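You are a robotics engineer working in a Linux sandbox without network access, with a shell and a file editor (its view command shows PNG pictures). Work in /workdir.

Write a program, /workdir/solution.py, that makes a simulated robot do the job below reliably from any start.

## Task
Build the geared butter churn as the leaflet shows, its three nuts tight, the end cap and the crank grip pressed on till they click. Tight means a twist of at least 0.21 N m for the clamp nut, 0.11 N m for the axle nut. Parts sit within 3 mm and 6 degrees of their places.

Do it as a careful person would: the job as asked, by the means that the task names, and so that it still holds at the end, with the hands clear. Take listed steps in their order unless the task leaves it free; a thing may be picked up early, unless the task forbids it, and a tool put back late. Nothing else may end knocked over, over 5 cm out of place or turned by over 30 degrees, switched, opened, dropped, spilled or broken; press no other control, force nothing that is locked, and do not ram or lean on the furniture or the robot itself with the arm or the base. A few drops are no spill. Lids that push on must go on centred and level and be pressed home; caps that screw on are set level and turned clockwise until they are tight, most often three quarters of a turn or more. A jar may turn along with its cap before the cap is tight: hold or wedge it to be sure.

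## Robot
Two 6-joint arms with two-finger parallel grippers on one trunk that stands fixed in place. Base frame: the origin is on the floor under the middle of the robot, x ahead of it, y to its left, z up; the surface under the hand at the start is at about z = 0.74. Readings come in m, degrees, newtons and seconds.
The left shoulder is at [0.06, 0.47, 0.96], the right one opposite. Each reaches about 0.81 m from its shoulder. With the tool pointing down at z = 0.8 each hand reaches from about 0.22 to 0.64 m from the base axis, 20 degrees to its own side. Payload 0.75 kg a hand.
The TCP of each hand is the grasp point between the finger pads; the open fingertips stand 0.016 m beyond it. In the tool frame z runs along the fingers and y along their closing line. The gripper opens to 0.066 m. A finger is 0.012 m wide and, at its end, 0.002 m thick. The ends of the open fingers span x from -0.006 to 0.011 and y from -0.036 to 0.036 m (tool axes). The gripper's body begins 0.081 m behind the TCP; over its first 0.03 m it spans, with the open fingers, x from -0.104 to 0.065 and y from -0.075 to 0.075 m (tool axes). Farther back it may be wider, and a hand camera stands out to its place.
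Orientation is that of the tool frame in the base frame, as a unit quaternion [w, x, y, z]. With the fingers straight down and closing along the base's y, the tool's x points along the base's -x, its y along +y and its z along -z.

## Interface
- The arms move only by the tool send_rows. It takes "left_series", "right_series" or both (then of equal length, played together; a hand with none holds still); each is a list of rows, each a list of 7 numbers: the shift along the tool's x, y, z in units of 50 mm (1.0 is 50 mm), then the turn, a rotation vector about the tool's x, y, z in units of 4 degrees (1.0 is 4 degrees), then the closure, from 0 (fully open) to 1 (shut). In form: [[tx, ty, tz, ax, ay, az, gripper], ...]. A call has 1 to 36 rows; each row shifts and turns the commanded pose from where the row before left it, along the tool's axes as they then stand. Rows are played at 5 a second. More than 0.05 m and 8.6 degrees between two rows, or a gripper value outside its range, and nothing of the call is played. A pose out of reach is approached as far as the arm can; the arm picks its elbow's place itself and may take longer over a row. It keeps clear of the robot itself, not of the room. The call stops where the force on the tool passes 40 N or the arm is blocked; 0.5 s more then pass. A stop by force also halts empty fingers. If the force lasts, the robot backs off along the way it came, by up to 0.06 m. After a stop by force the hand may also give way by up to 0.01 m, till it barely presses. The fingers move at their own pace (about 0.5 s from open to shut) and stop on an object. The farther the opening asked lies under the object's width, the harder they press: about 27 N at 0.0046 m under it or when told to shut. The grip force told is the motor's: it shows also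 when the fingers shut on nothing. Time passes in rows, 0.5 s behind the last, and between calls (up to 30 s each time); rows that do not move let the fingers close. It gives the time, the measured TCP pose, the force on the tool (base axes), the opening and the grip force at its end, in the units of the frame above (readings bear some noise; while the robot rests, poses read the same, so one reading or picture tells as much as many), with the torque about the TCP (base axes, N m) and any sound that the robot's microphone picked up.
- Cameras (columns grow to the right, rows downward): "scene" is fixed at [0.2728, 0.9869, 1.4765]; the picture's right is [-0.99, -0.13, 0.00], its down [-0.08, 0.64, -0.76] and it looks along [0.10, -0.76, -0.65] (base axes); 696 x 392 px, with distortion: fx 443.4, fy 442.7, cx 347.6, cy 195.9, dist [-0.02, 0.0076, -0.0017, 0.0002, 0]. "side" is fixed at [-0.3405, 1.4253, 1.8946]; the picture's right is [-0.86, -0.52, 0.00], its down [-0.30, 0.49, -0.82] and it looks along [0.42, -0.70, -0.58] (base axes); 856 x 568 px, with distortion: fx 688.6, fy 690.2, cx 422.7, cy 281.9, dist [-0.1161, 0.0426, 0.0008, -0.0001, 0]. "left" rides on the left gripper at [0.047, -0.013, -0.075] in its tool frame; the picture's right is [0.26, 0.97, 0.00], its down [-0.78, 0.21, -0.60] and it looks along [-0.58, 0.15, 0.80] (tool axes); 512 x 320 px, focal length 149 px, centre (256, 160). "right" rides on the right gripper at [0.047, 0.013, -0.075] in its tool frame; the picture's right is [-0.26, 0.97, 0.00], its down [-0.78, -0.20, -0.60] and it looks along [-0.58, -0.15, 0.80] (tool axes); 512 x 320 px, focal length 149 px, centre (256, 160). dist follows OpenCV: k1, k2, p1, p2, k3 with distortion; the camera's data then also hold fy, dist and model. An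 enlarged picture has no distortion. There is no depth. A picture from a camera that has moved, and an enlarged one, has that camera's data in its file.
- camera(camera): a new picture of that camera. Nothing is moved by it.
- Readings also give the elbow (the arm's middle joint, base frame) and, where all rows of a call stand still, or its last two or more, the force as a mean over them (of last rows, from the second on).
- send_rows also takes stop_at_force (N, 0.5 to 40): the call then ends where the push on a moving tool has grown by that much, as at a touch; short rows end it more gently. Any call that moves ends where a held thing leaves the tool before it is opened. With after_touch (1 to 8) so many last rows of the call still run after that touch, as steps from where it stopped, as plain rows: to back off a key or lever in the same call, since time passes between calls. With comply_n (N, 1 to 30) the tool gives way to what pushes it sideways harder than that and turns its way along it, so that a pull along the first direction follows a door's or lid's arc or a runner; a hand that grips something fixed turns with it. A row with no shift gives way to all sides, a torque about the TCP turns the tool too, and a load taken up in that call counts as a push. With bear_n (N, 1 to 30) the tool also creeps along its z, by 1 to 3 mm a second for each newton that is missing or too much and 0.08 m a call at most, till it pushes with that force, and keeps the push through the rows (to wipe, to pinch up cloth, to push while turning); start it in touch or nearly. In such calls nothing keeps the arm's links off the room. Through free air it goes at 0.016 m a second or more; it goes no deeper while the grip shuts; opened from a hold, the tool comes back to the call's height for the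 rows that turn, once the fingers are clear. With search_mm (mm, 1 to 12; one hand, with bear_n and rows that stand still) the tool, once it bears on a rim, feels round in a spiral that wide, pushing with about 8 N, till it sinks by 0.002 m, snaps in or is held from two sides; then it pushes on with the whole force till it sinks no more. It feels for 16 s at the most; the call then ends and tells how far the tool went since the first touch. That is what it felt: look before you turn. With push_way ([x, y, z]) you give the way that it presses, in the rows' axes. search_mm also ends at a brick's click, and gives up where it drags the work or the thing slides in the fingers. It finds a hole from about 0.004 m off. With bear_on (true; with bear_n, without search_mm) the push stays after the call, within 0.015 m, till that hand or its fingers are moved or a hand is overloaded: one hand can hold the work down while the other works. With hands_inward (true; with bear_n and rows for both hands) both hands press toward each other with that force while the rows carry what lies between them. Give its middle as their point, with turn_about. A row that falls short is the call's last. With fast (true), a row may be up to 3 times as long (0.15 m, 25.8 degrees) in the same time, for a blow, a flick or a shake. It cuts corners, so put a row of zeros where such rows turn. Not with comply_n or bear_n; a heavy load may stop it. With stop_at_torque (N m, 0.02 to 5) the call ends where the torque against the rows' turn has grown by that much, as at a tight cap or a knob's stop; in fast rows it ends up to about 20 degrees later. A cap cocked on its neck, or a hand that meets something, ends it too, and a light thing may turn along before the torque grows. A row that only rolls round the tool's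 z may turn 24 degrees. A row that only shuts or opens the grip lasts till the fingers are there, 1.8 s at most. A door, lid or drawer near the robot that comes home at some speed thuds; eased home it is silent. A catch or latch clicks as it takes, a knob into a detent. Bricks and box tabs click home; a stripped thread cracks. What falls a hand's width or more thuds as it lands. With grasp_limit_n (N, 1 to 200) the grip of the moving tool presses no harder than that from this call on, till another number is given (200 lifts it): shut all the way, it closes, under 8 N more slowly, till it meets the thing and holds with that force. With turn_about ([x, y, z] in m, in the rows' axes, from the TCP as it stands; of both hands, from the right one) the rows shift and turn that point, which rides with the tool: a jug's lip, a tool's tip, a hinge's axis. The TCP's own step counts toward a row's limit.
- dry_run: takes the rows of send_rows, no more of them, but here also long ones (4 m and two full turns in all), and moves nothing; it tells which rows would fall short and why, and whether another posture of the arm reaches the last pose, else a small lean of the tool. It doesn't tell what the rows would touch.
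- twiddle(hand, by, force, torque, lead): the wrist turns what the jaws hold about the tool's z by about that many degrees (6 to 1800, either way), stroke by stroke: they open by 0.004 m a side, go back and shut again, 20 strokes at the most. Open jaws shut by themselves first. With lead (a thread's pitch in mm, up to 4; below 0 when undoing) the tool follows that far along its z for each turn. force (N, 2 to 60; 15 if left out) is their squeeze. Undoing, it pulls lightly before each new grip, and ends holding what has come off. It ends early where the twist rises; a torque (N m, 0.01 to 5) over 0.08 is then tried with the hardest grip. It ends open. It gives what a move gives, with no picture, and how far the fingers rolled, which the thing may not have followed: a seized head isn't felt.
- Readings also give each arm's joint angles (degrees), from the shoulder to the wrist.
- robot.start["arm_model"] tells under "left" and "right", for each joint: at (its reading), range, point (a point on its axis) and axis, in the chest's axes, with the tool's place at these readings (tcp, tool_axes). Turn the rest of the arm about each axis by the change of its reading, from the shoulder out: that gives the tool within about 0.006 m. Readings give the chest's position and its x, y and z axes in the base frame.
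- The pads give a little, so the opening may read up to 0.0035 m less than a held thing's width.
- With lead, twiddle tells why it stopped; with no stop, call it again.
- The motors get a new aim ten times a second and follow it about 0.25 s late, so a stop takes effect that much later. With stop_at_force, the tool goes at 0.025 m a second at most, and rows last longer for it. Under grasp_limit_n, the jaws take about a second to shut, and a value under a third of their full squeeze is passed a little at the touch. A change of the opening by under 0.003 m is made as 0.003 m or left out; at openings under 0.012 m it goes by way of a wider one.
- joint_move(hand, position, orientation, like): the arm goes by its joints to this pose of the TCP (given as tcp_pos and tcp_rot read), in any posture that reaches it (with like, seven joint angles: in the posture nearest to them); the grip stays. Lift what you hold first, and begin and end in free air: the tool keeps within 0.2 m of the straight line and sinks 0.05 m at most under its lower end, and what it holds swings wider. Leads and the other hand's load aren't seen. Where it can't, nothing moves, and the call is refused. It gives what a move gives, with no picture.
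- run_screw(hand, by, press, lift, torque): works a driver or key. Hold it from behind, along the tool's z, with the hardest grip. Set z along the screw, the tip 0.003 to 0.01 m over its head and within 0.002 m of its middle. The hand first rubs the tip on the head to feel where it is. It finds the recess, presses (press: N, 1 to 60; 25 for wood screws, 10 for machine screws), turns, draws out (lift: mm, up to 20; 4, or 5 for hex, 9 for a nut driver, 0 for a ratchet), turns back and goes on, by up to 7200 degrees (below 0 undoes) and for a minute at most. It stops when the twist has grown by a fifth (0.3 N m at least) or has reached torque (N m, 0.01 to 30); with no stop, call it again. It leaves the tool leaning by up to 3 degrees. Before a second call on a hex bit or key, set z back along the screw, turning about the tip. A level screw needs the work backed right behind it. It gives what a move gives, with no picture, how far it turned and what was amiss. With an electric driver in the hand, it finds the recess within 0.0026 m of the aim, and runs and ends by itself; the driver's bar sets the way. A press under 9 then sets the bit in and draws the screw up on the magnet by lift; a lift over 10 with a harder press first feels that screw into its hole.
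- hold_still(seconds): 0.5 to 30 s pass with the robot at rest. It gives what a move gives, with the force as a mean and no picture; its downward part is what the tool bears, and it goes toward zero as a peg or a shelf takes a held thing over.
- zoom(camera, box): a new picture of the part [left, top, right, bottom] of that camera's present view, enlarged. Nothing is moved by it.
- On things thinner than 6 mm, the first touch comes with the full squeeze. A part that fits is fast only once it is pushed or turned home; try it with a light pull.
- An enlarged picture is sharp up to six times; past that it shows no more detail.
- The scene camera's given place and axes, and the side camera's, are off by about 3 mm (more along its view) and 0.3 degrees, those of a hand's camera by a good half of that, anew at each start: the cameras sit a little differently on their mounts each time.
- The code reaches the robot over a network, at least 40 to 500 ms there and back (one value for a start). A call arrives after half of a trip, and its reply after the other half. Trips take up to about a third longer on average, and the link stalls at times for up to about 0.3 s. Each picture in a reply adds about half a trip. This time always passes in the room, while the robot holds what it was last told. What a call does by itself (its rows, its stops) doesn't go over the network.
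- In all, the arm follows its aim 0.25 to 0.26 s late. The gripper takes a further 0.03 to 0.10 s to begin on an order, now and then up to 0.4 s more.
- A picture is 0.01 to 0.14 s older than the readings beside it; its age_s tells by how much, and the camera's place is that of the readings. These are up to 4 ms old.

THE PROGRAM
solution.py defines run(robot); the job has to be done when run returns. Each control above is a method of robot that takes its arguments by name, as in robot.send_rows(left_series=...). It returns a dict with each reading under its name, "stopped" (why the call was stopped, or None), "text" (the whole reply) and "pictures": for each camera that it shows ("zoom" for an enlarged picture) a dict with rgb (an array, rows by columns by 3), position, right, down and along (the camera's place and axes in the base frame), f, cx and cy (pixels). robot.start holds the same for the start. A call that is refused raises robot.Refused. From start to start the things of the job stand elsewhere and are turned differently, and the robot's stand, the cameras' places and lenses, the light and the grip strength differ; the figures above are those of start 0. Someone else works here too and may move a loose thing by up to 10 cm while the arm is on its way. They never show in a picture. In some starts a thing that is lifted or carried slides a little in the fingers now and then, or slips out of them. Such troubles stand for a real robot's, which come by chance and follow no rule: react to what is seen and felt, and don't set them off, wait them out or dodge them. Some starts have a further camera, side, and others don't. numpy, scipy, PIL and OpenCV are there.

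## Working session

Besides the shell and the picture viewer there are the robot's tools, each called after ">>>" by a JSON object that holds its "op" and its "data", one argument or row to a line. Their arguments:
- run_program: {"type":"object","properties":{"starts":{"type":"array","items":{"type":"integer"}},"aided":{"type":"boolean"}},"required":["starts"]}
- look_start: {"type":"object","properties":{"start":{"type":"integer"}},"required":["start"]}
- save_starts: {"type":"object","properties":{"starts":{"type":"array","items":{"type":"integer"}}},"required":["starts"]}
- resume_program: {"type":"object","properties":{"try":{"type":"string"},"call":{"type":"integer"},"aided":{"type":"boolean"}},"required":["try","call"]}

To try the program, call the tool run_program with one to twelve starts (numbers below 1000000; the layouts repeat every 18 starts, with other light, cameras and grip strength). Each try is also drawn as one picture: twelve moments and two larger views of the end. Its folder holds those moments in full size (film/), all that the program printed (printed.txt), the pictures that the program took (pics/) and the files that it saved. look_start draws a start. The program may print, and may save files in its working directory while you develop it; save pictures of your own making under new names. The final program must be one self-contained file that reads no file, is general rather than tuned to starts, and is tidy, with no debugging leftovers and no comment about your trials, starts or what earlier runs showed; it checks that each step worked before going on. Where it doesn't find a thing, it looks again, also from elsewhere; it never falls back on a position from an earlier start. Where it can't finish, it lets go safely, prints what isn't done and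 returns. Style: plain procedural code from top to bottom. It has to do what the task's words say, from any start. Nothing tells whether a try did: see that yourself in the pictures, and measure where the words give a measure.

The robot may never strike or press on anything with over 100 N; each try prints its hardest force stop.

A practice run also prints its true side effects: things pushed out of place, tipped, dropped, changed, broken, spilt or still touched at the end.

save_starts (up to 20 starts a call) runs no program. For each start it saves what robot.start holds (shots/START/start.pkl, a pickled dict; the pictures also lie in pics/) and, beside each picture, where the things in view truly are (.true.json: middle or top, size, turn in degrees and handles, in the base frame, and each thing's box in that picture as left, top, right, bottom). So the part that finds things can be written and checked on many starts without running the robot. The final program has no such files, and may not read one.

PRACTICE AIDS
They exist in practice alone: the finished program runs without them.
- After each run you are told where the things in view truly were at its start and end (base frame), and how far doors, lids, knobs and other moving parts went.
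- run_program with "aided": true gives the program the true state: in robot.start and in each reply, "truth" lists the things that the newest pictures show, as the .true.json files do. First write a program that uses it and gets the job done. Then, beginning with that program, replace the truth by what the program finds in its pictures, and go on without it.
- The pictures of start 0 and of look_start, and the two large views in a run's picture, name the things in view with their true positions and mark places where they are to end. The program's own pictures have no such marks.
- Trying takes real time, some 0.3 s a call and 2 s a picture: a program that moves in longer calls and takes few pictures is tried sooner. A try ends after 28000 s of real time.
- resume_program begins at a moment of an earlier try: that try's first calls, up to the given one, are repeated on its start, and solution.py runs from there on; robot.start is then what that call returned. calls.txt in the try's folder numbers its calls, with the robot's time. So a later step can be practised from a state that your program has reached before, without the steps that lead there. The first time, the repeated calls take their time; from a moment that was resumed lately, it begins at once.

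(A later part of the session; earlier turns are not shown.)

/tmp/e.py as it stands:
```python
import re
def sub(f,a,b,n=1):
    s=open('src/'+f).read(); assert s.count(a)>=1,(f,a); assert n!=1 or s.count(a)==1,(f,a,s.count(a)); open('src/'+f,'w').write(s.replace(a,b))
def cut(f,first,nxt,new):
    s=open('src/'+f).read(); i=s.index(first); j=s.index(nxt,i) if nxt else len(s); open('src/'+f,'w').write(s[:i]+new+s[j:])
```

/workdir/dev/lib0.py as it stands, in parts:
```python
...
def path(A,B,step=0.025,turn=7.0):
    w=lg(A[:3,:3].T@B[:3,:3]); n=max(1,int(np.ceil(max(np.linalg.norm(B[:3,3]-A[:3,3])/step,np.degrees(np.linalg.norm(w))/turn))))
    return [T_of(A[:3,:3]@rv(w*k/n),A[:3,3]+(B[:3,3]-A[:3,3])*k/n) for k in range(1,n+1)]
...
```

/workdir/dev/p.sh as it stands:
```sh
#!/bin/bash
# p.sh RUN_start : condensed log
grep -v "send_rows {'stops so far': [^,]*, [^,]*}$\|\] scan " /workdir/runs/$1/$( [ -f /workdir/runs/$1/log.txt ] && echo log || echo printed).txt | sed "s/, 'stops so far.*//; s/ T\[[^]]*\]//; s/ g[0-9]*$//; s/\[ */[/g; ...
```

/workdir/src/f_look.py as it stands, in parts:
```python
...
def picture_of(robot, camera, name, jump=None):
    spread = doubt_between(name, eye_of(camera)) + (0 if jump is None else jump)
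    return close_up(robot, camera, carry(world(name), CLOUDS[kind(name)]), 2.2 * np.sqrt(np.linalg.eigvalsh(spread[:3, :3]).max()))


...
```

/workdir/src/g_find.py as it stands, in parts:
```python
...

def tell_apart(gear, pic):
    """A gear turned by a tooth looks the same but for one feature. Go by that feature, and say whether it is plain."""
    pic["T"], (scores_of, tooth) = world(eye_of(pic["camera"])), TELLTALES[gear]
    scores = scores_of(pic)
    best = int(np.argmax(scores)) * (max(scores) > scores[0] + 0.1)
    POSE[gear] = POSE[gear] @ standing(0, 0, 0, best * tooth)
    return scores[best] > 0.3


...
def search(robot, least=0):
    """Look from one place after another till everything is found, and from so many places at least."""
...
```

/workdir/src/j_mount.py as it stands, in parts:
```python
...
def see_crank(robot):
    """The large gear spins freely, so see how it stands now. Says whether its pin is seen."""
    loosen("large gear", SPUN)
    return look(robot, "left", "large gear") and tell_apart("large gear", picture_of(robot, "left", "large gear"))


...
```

```bash
cd /workdir && dev/p.sh 038_start49 160 | awk '/STEP 14/,/XXX/' | cut -c1-130 | head -64
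```

```text
[1239 1717s] STEP 14 crank grip real 2841
[1269 1774s] took right crank grip tilt 43 in hand [-1.5 0.1 -1.9 -0.1 0.1 -0.1] w20.8
[1279 1791s] set down crank grip [1.1 1.2 -0. -0. -0. -0.4] [281. -19.] err [-1. -3. -0.] yaw -149/-14 tilt 0/0
[1291 1816s] took left crank grip tilt -1 in hand [-0.5 0.1 -0.9 -0.1 -0.4 -0.6] w21.2
[1309 1836s] lower crank grip from 18.0 [0.9 -1.7 17.5 -0.3 -0.2 -0.1] F[-4.9, 5.0, 4.4] w21.2
[1319 1846s] lower crank grip from 17.5 [-0.6 1.2 17.9 0.1 0. -0.1] F[4.1, -4.4, 5.1] w21.2
[1332 1860s] lower crank grip from 17.9 [-0.1 0.3 18.1 -0.2 0.1 0.1] F[-5.0, 4.7, 3.0] w21.2
[1345 1874s] lower crank grip from 18.1 [-0.5 -0.9 18. -0.2 -0.1 -0.4] F[-2.4, 4.0, 3.4] w21.2
[1358 1889s] lower crank grip from 18.0 [-0.3 -0.7 17.9 0. 0.1 -0.2] F[-3.5, 4.6, 2.9] w21.2
[1367 1898s] lower crank grip from 17.9 [0.8 -0.4 17.6 -0.1 0.1 0.1] F[-4.2, 6.0, 2.5] w21.2
[1377 1909s] lower crank grip from 17.6 [0.3 -1.1 17.4 -0.1 -0. -0.1] F[-5.5, 6.2, 5.2] w21.2
[1387 1920s] lower crank grip from 17.4 [-0. -1.8 17.7 -0.1 0.1 -0.3] F[-5.5, 6.3, 5.0] w21.2
[1396 1930s] lower crank grip from 17.7 [0.6 -1.4 18.1 -0.4 -0.1 -0.2] F[-3.1, 4.4, 5.2] w21.2
[1407 1942s] lower crank grip from 18.1 [-0.5 -1.2 18.2 -0.2 0.1 -0.3] F[-1.7, 2.5, 5.6] w21.2
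Setback: the crank grip doesn't go on
[1408 1944s] RECOVER
[1421 1963s] set down crank grip [-0.3 -2.4 -0. 0. -0. -0.1] [360. 298.] err [2. -1. -0.] yaw -105/30 tilt 0/0
[1445 1999s] took left crank grip tilt 0 in hand [0.3 -0.2 0.7 0.2 -0.5 -0. ] w21.2
[1467 2027s] lower crank grip from 18.0 [-0.9 -1.2 18.2 -0.1 0.2 -0.1] F[-4.2, 6.5, 4.4] w21.2
[1477 2038s] lower crank grip from 18.2 [-0.5 -2. 17.9 -0.4 0. -0.3] F[-4.1, 5.5, 3.5] w21.2
[1490 2052s] lower crank grip from 18.0 [-0.3 -0.7 18. -0. 0.3 -0.2] F[2.8, -3.7, 6.9] w21.2
[1499 2063s] lower crank grip from 18.0 [-0.4 -2. 17.6 -0.2 0.1 0. ] F[4.9, -8.5, 5.8] w21.2
[1512 2078s] lower crank grip from 17.6 [-0.6 0.1 17.8 -0.1 -0. -0.4] F[3.3, -6.0, 4.3] w21.2
[1525 2093s] lower crank grip from 17.8 [-1.5 -1.3 18. -0. 0.1 -0.4] F[4.9, -7.1, 6.0] w21.2
[1538 2109s] lower crank grip from 18.0 [-0.8 1.4 18. 0. 0. -0.2] F[5.7, -9.2, 4.9] w21.2
[1551 2124s] lower crank grip from 18.0 [0. 1.6 17.9 -0. -0.1 -0.3] F[5.9, -8.6, 6.9] w21.2
[1564 2139s] lower crank grip from 17.9 [-1.3 -0. 18.3 -0.5 0.4 -0.1] F[-3.9, 6.9, 4.4] w21.2
[1573 2149s] lower crank grip from 18.3 [-0.3 -0.7 18.4 -0.1 0.2 -0.2] F[-2.6, 4.8, 5.9] w21.2
Setback: the crank grip doesn't go on
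[1574 2150s] RECOVER
[1587 2170s] set down crank grip [-1.1 -0.1 -0. 0. -0. -0.1] [379. 300.] err [2. -1. -0.] yaw -125/11 tilt 0/0
[1611 2207s] took left crank grip tilt 0 in hand [0.2 -0.1 -0.5 0.1 -0.4 0. ] w21.2
[1625 2225s] lower crank grip from 18.0 [-0.4 0.2 18. 0.2 0.1 -0.6] F[-4.3, 5.2, 5.1] w21.2
[1635 2236s] lower crank grip from 18.0 [-1.1 -0.9 18.3 -0.1 0.2 -0.5] F[-3.9, 7.0, 1.7] w21.2
[1648 2251s] lower crank grip from 18.3 [-0.6 -0.2 17.9 -0.2 0.2 -0. ] F[-0.4, 1.7, 3.8] w21.2
[1658 2263s] lower crank grip from 18.0 [-1.6 -0.4 18.2 -0. 0.5 -0.2] F[-3.1, 5.8, 4.0] w21.2
[1671 2277s] lower crank grip from 18.2 [-0.9 -1.2 18.3 0.1 0.1 -0.3] F[-2.7, 4.2, 7.5] w21.2
[1681 2289s] lower crank grip from 18.4 [1.1 -0.2 17.8 -0. -0.3 -0.1] F[5.6, -7.5, 8.6] w21.2
[1693 2303s] lower crank grip from 17.8 [-1.4 -0.5 18.1 -0. 0.4 -0.3] F[-3.4, 6.3, 4.3] w21.2
[1703 2314s] lower crank grip from 18.1 [-0. -1.1 18.4 -0.3 0. -0. ] F[-4.3, 6.1, 3.8] w21.2
[1716 2328s] lower crank grip from 18.4 [0.5 -1.9 17.7 -0.6 -0.2 -0.2] F[-4.6, 6.5, 5.5] w21.2
[1725 2338s] lower crank grip from 17.7 [0.4 -1.8 17.8 -0.4 -0. -0.3] F[-4.5, 6.7, 6.0] w21.2
Setback: the crank grip doesn't go on
[1726 2339s] RECOVER
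[1739 2359s] set down crank grip [-0.8 -1.3 -0. 0. -0. -0.7] [339. 299.] err [2. -1. -0.] yaw -109/25 tilt 0/0
[1763 2395s] took left crank grip tilt 0 in hand [-0.2 0.8 -0.5 -1.2 -0.2 0.1] w21.2
[1783 2422s] lower crank grip from 18.0 [-1. 0.7 18.3 -0. 0.2 -0.2] F[-3.5, 4.9, 2.9] w21.2
[1796 2437s] lower crank grip from 18.3 [-0.5 -1. 18. -0.4 0.1 -0.1] F[1.3, -1.4, 4.4] w21.2
[1806 2448s] lower crank grip from 18.0 [-1.3 -0.1 17.8 -0.4 0.1 -0.6] F[-3.5, 3.6, 1.2] w21.2
[1816 2460s] lower crank grip from 17.9 [-1.4 -0.5 18. -0. 0.2 -0. ] F[-1.3, 2.4, 3.2] w21.2
[1827 2472s] lower crank grip from 18.0 [-0. -1.8 17.8 -0.2 0. -0.3] F[-4.1, 6.1, 3.2] w21.2
[1837 2484s] lower crank grip from 17.8 [-0.5 -0.9 18.1 -0.1 0.1 -0.1] F[0.8, -1.7, 3.2] w21.2
[1847 2495s] lower crank grip from 18.1 [-1. -0.7 17.9 -0.3 0.2 -0.4] F[-4.7, 6.4, 4.0] w21.2
[1857 2507s] lower crank grip from 17.9 [-0.5 -1.6 18.3 -0.2 -0.2 -0. ] F[-1.5, 1.3, 3.0] w21.2
[1868 2519s] lower crank grip from 18.3 [-0.4 -0.1 18.1 -0.2 -0.1 -0.5] F[-3.5, 5.7, 4.0] w21.2
[1878 2530s] lower crank grip from 18.1 [-0.6 -1.4 18. -0.2 -0. -0.1] F[-3.4, 6.5, 5.2] w21.2
Setback: the crank grip doesn't go on
[1879 2531s] RECOVER
[1892 2552s] set down crank grip [1.1 -1.4 -0. 0. -0. 0.1] [441. 299.] err [2. -1. -0.] yaw -169/-35 tilt 0/0
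[1914 2586s] took left crank grip tilt 1 in hand [0.5 -0.3 0.9 0.4 -0.4 1. ] w21.2
[1932 2608s] lower crank grip from 18.0 [-0.8 -1.7 18.2 -0.1 0.2 -0.3] F[-3.7, 6.7, 3.3] w21.2
[1942 2619s] lower crank grip from 18.3 [-0.5 0.4 18.5 -0.2 0. -0. ] F[-3.3, 2.8, 5.7] w21.2
[1953 2630s] lower crank grip from 18.5 [-1.2 -1. 18.4 -0.1 0.4 -0.1] F[-4.8, 6.7, 2.0] w21.2
[1966 2646s] lower crank grip from 18.4 [-1.1 -1.8 18.1 -0.6 0.2 -0. ] F[-3.5, 4.4, 4.0] w21.2
```

```bash
cd /workdir && dev/p.sh 038_start49 160 | awk '/STEP 14/,/XXX/' | cut -c1-130 | tail -12; awk '/STEP 14/,/XXX/' runs/038_start49/v.txt | grep -E "tell_apart|large gear" | sed -n '1,12p;60,66p' | cut -c1-160; grep -E "seated (large|axle)" runs/038_start49/log.txt | cut -c1-200; sed -n 114,119p src/b_shapes.py
```

```text
[2029 2716s] lower crank grip from 17.9 [-0.7 -1.9 18.5 -0.2 0.2 0.2] F[-1.9, 3.1, 5.5] w21.2
Setback: the crank grip doesn't go on
[2030 2717s] RECOVER
[2043 2736s] set down crank grip [0.7 -0.9 -0. 0. -0. -1.4] [381. 299.] err [2. -2. -0.] yaw 170/-45 tilt 0/0
[2066 2772s] took left crank grip tilt -1 in hand [-0.6 -0.2 -0.3 0.3 -0.4 1.7] w21.2
[2090 2803s] lower crank grip from 18.0 [0.8 -1.9 1.6 -0.2 -0. 0.1] F[2.4, -2.4, 1.1] w21.2
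[2091 2804s] bear 8 z 936.4 F[3.4, -4.5, 12.7] w21.2
[2092 2806s] bear 11 z 936.3 F[-0.8, 2.1, 13.2] w21.2
[2093 2807s] bear 14 z 936.0 F[1.9, -1.2, 15.6] w21.2
[2094 2808s] send_rows {'heard': 'snap'}
[2094 2808s] bear 17 z 934.4 F[1.2, 0.2, 16.5] w21.2
[2098 2813s] seated crank grip [-1.1 0.2 1.2] 0.4 deg err [0. -1. -1.] yaw 92/-124 tilt 0/0
[1243 1723s]  o277 left large gear m0.70 n2605 z4.2 d [-0.4 -0.2  0.3  0.  -0.1 -0.2] s3
[1244 1723s] tell_apart large gear left -0.06 3 [0. 0. 0.]
[1248 1730s]  o279 left large gear m0.70 n2732 z4.2 d [-0.3 -0.1  0.   0.  -0.1 -0.1] s2
[1249 1730s] tell_apart large gear left 0.85 0 [0.   0.   0.85]
[1295 1819s]  o290 left large gear m0.76 n1614 z3.2 d [-0.   0.2 -0.4  0.1 -0.2 -0.1] s2
[1296 1819s] tell_apart large gear left 0.49 0 [-0.11  0.13  0.49]
[1300 1822s]  o293 left large gear m0.76 n1677 z3.4 d [ 0.1 -0.   0.2 -0.   0.   0. ] s1
[1301 1822s] tell_apart large gear left 0.13 27 [0.1  0.13 0.28]
[1313 1837s]  o296 left large gear m0.77 n1562 z2.8 d [ 0.3  0.7 -0.5 -0.  -0.1  0.3] s22
[1314 1837s] tell_apart large gear left 0.00 0 [-0.01  0.    0.  ]
[1323 1847s]  o299 left large gear m0.75 n1710 z2.9 d [ 0.1  0.6 -0.1  0.   0.   0.7] s12
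[1324 1847s] tell_apart large gear left 0.00 0 [0. 0. 0.]
[1621 2216s] tell_apart large gear left -0.01 27 [-0.01  0.11  0.42]
[1629 2226s]  o382 left large gear m0.75 n1625 z2.9 d [ 0.   0.1 -0.1  0.  -0.   0.1] s1
[1630 2226s] tell_apart large gear left 0.00 0 [0. 0. 0.]
[1639 2237s]  o385 left large gear m0.76 n1571 z2.9 d [ 0.1  0.  -0.1  0.  -0.  -0. ] s0
[1640 2237s] tell_apart large gear left 0.00 2 [0.   0.   0.21]
[1652 2252s]  o388 left large gear m0.77 n1587 z2.9 d [-0.6  0.1  0.6  0.   0.  -0.1] s11
[1653 2252s] tell_apart large gear left 0.00 26 [0.  0.  0.1]
[1051 1461s] seated large gear [ 0.  -0.2 -0. ] 0.2 deg  err [ 2. -1. -2.] yaw 169/169 tilt 0/0
[1110 1549s] seated axle nut [0.3 0.  7. ] 0.1 deg  err [ 1. -2. -2.] yaw 28/-158 tilt 0/0
21 16 21 18 12 15 14 14 14 6 19 26 26 27 31 [1239 1717s] seated axle nut [0.2 0.2 1.2] 0.1 deg  err [ 1. -2. -1.] yaw 28/-142 tilt 0/0
def large_gear_shape():
    return joined(slab(teeth(28, [(32.08, 1.95), (35.29, 1.57), (37.42, 0.58)]), 0, 8, RED, crease=40),
                  lathe([(11, 8), (11, 28), (4.3, 28), (4.3, 0)], RED),
                  lathe([(2.9, 8), (2.9, 24.5), (1.7, 26), (0, 26)], STEEL, (0, CRANK), 16))
```

```bash
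cd /workdir && awk '/STEP 14/,/XXX/' runs/038_start49/v.txt | grep -E "tell_apart" | awk '{printf "%s:%s/%s/%s  ", $1,$7,$8,$NF}' | sed 's/\[//g; s/\]//g' | fold -w 200; echo; cat dev/ov.py; ls runs/038_start49/pics | sed -n '1,3p'; ls runs/038_start49/pics | wc -l; grep -n "^129[5-9]\|^130[01]" runs/038_start49/calls.txt | cut -c1-150
```

```text
1244:-0.06/3/0.  1249:0.85/0/0.85  1296:0.49/0/0.49  1301:0.13/27/0.28  1314:0.00/0/  1324:0.00/0/0.  1337:0.00/0/0.  1350:0.00/0/0.  1363:0.00/2/0.09  1372:0.00/0/0.  1382:0.00/2/0.09  1392:0.00/0/  
1401:0.00/0/0.  1427:-0.06/4/0.  1432:-0.15/1/0.85  1450:0.45/0/0.45  1459:-0.06/27/0.31  1472:0.00/0/0.  1482:0.00/2/0.08  1495:0.00/2/0.22  1504:0.00/26/0.43  1517:0.00/2/0.23  1530:0.00/26/0.16  15
43:0.00/2/0.27  1556:0.00/26/0.12  1569:0.00/2/0.15  1593:-0.06/2/0.  1598:-0.07/27/0.85  1616:0.39/0/0.39  1621:-0.01/27/0.42  1630:0.00/0/0.  1640:0.00/2/0.21  1653:0.00/26/0.1  1663:0.00/0/0.  1676
:0.00/2/0.18  1686:0.00/26/0.43  1698:0.00/2/0.09  1708:0.00/2/0.01  1721:0.00/0/0.  1745:-0.06/4/0.  1750:-0.15/1/0.85  1768:0.46/0/0.46  1775:0.13/27/0.43  1788:0.00/2/0.13  1801:0.00/26/0.17  1811:
0.00/2/0.21  1821:0.00/26/0.35  1832:0.00/2/0.14  1842:0.00/26/0.43  1852:0.00/2/0.22  1862:0.00/26/0.45  1873:0.00/0/0.  1898:0.02/0/0.02  1903:-0.15/1/0.85  1919:0.43/0/0.43  1926:-0.04/27/0.35  193
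7:0.00/2/0.07  1947:0.00/0/0.  1958:0.00/2/0.14  1971:0.00/26/0.16  1982:0.00/2/0.1  1995:0.00/0/0.  2004:0.00/26/0.01  2013:0.00/26/0.11  2023:0.00/0/0.  2049:-0.08/4/0.  2054:-0.15/1/0.84  2071:0.40
/0/  2078:0.19/27/0.37  
import sys; sys.path.insert(0,'/workdir/dev')
import os,glob,numpy as np
from PIL import Image
from lib0 import sheet
d=glob.glob('/workdir/runs/%s*'%sys.argv[1])[0]
ims=[np.array(Image.open('%s/o%03d.jpg'%(d,int(k))).resize((512,320))) for k in sys.argv[2:]]
if os.path.exists('/tmp/a.png'): os.remove('/tmp/a.png')
sheet(ims,'/tmp/a.png',3 if len(ims)>4 else 2)
000_left.json
000_left.png
000_right.json
1168
1295:1295 1820.4 s zoom
1296:1296 1820.8 s zoom
1297:1297 1822.3 s send_rows
1298:1298 1822.6 s zoom
1299:1299 1823.1 s zoom
1300:1300 1823.5 s zoom
1301:1301 1824.0 s zoom
```

```bash
cd /workdir && python3 - <<'E'
import glob,json,os
fs=sorted(glob.glob('runs/038_start49/pics/*.json'))
print(open(fs[-1]).read()[:600]); print([os.path.basename(f) for f in fs[-3:]])
E
ls runs/038_start49/cp | sort -n | awk '$1+0>1285 && $1+0<1320' | tr '\n' ' '; python3 dev/ov.py 038_start49 279 290 293 296
```

```text
{"position": [0.34, 0.16, 1.0206], "right": [0.489, 0.872, 0.023], "down": [0.7002, -0.4082, 0.5857], "along": [0.5201, -0.2703, -0.8102], "f": 621.3, "cx": 251.8, "cy": 456.7, "age_s": 0.035}
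['981_zoom.json', '982_zoom.json', '983_zoom.json']
1288.pkl 1291.pkl 
```

View /tmp/a.png

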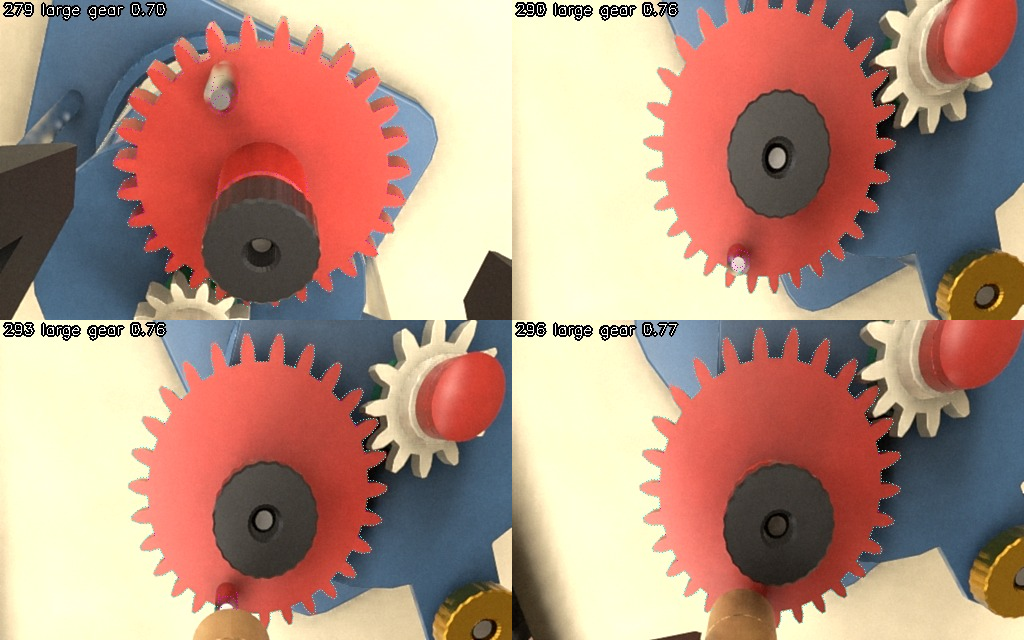

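```bash
cd /workdir && python3 - <<'E'
import glob,re
for f in sorted(glob.glob('runs/03[4578]_start*/v.txt')):
    t=open(f).read()
    if 'STEP 14' not in t: continue
    t=t[t.index('STEP 14'):]; out=[]; held=False
    for l in t.splitlines():
        if 'took left crank' in l: held=True; out.append('T')
        if 'set down' in l or 'RECOVER' in l: held=False
        m=re.search(r'tell_apart large gear left (\S+) (\d+) \[(.*)\]',l)
        if m:
            s0,b,top=float(m[1]),int(m[2]),float(m[3].split()[-1])
            if not held: out.append('(%.2f%s)'%(top,'*%d'%b if b and top>s0+0.1 else ''))
            else: out.append('%.1f'%s0 if not(b and top>s0+0.1) else '!%d:%.2f'%(b,top))
        m=re.search(r'lower crank grip from \S+ \[\s*\S+\s+\S+\s+(\S+)',l)
        if m: out.append('L%.0f'%float(m[1]))
    print(f[5:16],' '.join(out)[:130])
E
```

```text
034_start22 (20.00*14) T T !20:22.00 !12:36.00 L3
034_start23 (35.00) T 19.0 (36.00) T 18.0 !18:79.00 L1
034_start26 (28.00*17) T (24.00) T (24.00*20) T T T 27.0 (26.00) T 21.0 (26.00*17) T 21.0 (24.00*17) T 20.0 (27.00*17) T 26.0 (21.00) T !19:23
034_start27 (28.00) (20.00) (29.00*12) T T !19:31.00 (32.00) T 24.0 (31.00*10) T !18:21.00 !18:23.00 L1
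035_start28 (0.81) T 0.8 0.7 L1
035_start30 (0.70) T T 0.8 0.6 L2
035_start31 (0.68) T 0.8 0.8 L1
035_start32 (0.84) T 0.8 0.7 L1
035_start33 (0.85) T T T 0.8 0.8 L18 0.8 L19 0.8 L18 0.8 L19 0.8 L19 0.8 L19 0.8 L19 0.8 L19 0.7 L19 0.8 L19 (0.85) T (0.84) T 0.8 0.6 L2
037_start34 (0.50) T 0.8 0.8 L1
037_start36 (0.78) T T 0.8 0.6 L1
037_start37 (0.85) T T 0.8 0.4 L1
037_start38 (0.83) T 0.8 0.8 L1
037_start39 (0.85) T 0.8 0.7 L2
037_start40 (0.84) T 0.8 0.7 L2
037_start41 (0.47) T 0.8 0.8 L1
037_start42 (0.85) T 0.8 0.6 L2
037_start43 (0.83) T 0.8 0.5 L1
037_start44 (0.78) T T 0.8 0.8 L2
038_start46 (0.85) T 0.8 0.7 L2
038_start47 (0.84) T 0.8 0.8 L2 (0.00) (0.00) (0.00) (0.33*3) T !25:0.77 0.8 L2
038_start48 (0.74) T T 0.8 0.7 L2
038_start49 (0.00) (0.85) T 0.5 !27:0.28 L18 0.0 L18 0.0 L18 0.0 L18 0.0 L18 0.0 L18 0.0 L17 0.0 L18 0.0 L18 0.0 L18 (0.00) (0.85*1) T 0.5 !27
038_start50 (0.83) T 0.8 0.8 L1
038_start51 (0.84) T T T 0.8 0.5 L1
038_start52 (0.69) T 0.8 0.6 L1
038_start53 (0.82) T 0.8 0.8 L1
038_start54 (0.84) T T 0.8 0.8 L2
038_start55 (0.84) T T 0.8 0.8 L1
038_start56 (0.77) T 0.8 0.4 L0
038_start57 (0.85) T 0.8 0.8 L1
```

```bash
cd /workdir && cat > /tmp/ed3.py <<'E'
exec(open('/tmp/e.py').read())
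sub('g_find.py','''def tell_apart(gear, pic):
    """A gear turned by a tooth looks the same but for one feature. Go by that feature, and say whether it is plain."""''','''def tell_apart(gear, pic, least=0.0):
    """A gear turned by a tooth looks the same but for one feature. Go by that feature, and say whether it is plain.
    least: the score that it takes to change the belief."""''')
sub('g_find.py','(max(scores) > scores[0] + 0.1)','(max(scores) > max(scores[0] + 0.1, least))')
sub('j_mount.py','picture_of(robot, "left", "large gear"))','picture_of(robot, "left", "large gear"), 0.6)')
E
python3 /tmp/ed3.py; dev/p.sh 038_start47 160 | awk '/STEP 14/,/XXX/' | cut -c1-130;  dev/p.sh 038_start47 160 | awk '/STEP 4/,/STEP 5/' | cut -c1-150;  dev/p.sh 038_start49 160 | awk '/STEP 9/,/STEP 10/' | cut -c1-130
```

```text
[1152 1380s] STEP 14 crank grip real 2117
[1174 1410s] took right crank grip tilt 43 in hand [-1.3 0.6 -1.2 -0.6 -0.4 -0.5] w21.1
[1182 1425s] set down crank grip [0.1 3.1 0. 0. 0. 0.8] [360. 43.] err [3. -3. 0.] yaw 175/-67 tilt 0/0
[1195 1449s] took left crank grip tilt -1 in hand [0.3 0.3 -0.5 -0.4 -0.6 -3. ] w21.1
[1215 1469s] lower crank grip from 18.0 [0.5 -0.6 1.9 0. -0.3 0. ] F[-1.1, 0.8, 2.5] w21.1
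[1216 1470s] bear 8 z 937.3 F[-2.6, -0.4, 12.0] w21.1
[1217 1471s] bear 11 z 937.0 F[-4.0, -0.8, 14.7] w21.1
[1218 1472s] bear 14 z 936.8 F[2.4, -1.9, 20.5] w21.1
[1219 1474s] bear 17 z 936.7 F[-1.1, -0.5, 19.7] w21.1
[1220 1475s] send_rows {'heard': 'snap'}
[1223 1478s] seated crank grip [-0.6 0.6 1.5] 0.3 deg err [3. -4. 0.] yaw -95/23 tilt 0/0
[1230 1486s] bear 8 z 954.9 F[2.0, -0.6, 9.7] w0.0
[1231 1487s] bear 13 z 954.6 F[-3.9, -0.4, 15.4] w0.0
[1232 1488s] bear 18 z 954.5 F[-5.9, 0.4, 20.5] w0.0
[1233 1490s] bear 23 z 954.4 F[-7.4, 0.9, 26.9] w0.0
[1234 1491s] bear 27 z 954.4 F[-3.7, -0.1, 29.8] w0.0
[1235 1492s] bear 31 z 954.5 F[-4.0, -1.0, 34.1] w0.0
[1236 1493s] bear 35 z 954.4 F[-5.0, -0.6, 39.4] w0.0
[1237 1494s] send_rows {'stopped': 'stopped in row 3 (left hand): the force on the tool passed its limit at 40 '}
[1237 1494s] bear 38 z 955.1 F[-0.5, 0.8, 0.9] w0.0
[1241 1498s] seated crank grip [1.7 0.3 1.2] 0.3 deg err [2. -4. -0.] yaw -96/17 tilt 0/0
Setback: the crank grip doesn't click, so it has to be set on afresh
[1241 1498s] RECOVER
[1276 1561s] send_rows {'heard': 'pop'}
[1277 1561s] took left crank grip tilt 0 in hand [-0. -0.8 2.1 1.1 0.2 -0.2] w21.1
[1296 1578s] lower crank grip from 18.0 [0.2 -0.7 1.9 -0.1 -0.1 -0.2] F[1.1, -0.5, 4.3] w21.1
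[1297 1580s] bear 8 z 940.6 F[3.1, -1.6, 12.4] w21.1
[1298 1581s] bear 11 z 940.3 F[4.6, -1.6, 15.8] w21.1
[1299 1582s] bear 14 z 940.2 F[5.1, -0.6, 19.8] w21.1
[1300 1583s] bear 17 z 940.2 F[2.2, 0.5, 20.2] w21.1
[1304 1587s] seated crank grip [-0.6 0.6 1.9] 0.1 deg err [3. -3. -0.] yaw -96/6 tilt 0/0
[1314 1599s] bear 8 z 955.6 F[0.4, -1.4, 9.6] w0.0
[1315 1600s] bear 13 z 955.3 F[4.8, -1.0, 17.2] w0.0
[1316 1601s] bear 18 z 955.1 F[-2.8, 1.4, 19.1] w0.0
[1317 1602s] send_rows {'heard': 'snap'}
[1317 1602s] bear 23 z 954.0 F[-4.1, 0.6, 23.1] w0.0
[1321 1606s] seated crank grip [-0.6 0.6 1.8] 0.2 deg err [3. -3. 1.] yaw -96/7 tilt 0/0
[252 283s] STEP 4 gear plate real 355
[269 309s] took right gear plate tilt 44 in hand [0.2 -0.1 -0. 0.2 -0.2 -0.1] w21.1
[281 327s] set down gear plate [1.2 3.5 -0. -0. 0. -0.2] [321. 184.] err [9. -6. 0.] yaw -116/-115 tilt 0/0
[296 356s] took left gear plate tilt 1 in hand [0.5 0.1 -0.4 0. 0.2 -0.1] w21.1
[314 385s] lower gear plate from 19.0 [-1. 0.4 1.7 -0.1 0.3 0.1] F[2.3, 0.5, 10.3] w21.4
[318 388s] seated gear plate [-0. 0. 2.6] 2.3 deg err [-1. -4. -1.] yaw 91/91 tilt 2/3
Setback: the gear plate doesn't sit as it should
[318 388s] RECOVER
[334 417s] took left gear plate tilt 2 in hand [0.8 -0.5 0.7 1.4 2.1 0.1] w21.4
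[354 437s] lower gear plate from 19.0 [-1.6 0.1 0.7 0.2 0.2 -0.1] F[5.9, -1.0, 0.7] w21.1
[358 441s] seated gear plate [0. 0.3 -0. ] 0.1 deg err [-1. -4. -2.] yaw 91/91 tilt 0/0
[358 441s] STEP 5 clamp nut 1 2.5 real 539
[692 963s] STEP 9 bush real 1373
[707 984s] took left bush tilt 0 in hand [0.4 0.1 -2.6 -0.6 -0.2 1.1] w22.4
[731 1017s] lower bush from 43.0 [-0. -0.4 2.5 -0.1 -0.2 -0.4] F[1.1, -2.1, 10.3] w22.0
[744 1034s] lower bush from 2.5 [-0.6 -0.1 2.6 0.3 -0.3 -0.9] F[5.0, -5.7, 5.1] w22.0
[756 1052s] lower bush from 2.6 [-0.8 -0.2 2.9 0.2 -0.2 -0.8] F[5.1, -5.9, 7.0] w22.0
[770 1073s] lower bush from 2.9 [-0.6 -0.5 2.7 0.4 -0.2 -1.1] F[4.4, -6.0, 6.0] w22.0
[784 1093s] lower bush from 2.7 [-0.5 -0.6 2.9 0.2 -0.3 -1. ] F[3.7, -6.8, 8.1] w22.0
[796 1107s] lower bush from 2.9 [0.4 0.2 2.9 0.3 -0.4 -0.7] F[6.2, -7.9, 1.1] w22.0
[811 1131s] lower bush from 2.9 [0.3 -0.3 2.7 0.1 -0.5 -1.1] F[5.6, -7.4, 4.2] w22.0
[819 1142s] lower bush from 2.7 [0.4 -0.1 3.2 0. -0.5 -0.9] F[3.6, -5.5, 2.5] w22.0
[833 1163s] lower bush from 3.2 [-0.8 0.3 3.3 0.2 -0.5 -1. ] F[5.1, -6.9, 5.8] w22.0
[846 1184s] lower bush from 3.3 [-0.1 -0.7 2.8 0.5 -0.4 -1. ] F[3.7, -5.2, 4.7] w22.0
Setback: the bush doesn't go on
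[847 1185s] RECOVER
[860 1204s] set down bush [-0. -1.6 -0. 0. -0. 0.1] [400. 298.] err [3. -2. -0.] yaw -34/-68 tilt 0/0
[872 1219s] took left bush tilt 1 in hand [0.4 0.1 0.4 -0.5 -0.2 0.6] w22.6
[895 1248s] lower bush from 43.0 [0.4 -0.1 1. 0.3 0.4 0. ] F[1.2, -1.2, 0.5] w22.0
[899 1253s] seated bush [0.2 0.2 0.7] 0.4 deg err [1. -3. -2.] yaw -12/-35 tilt 0/0
[899 1253s] STEP 10 small gear real 2158
```

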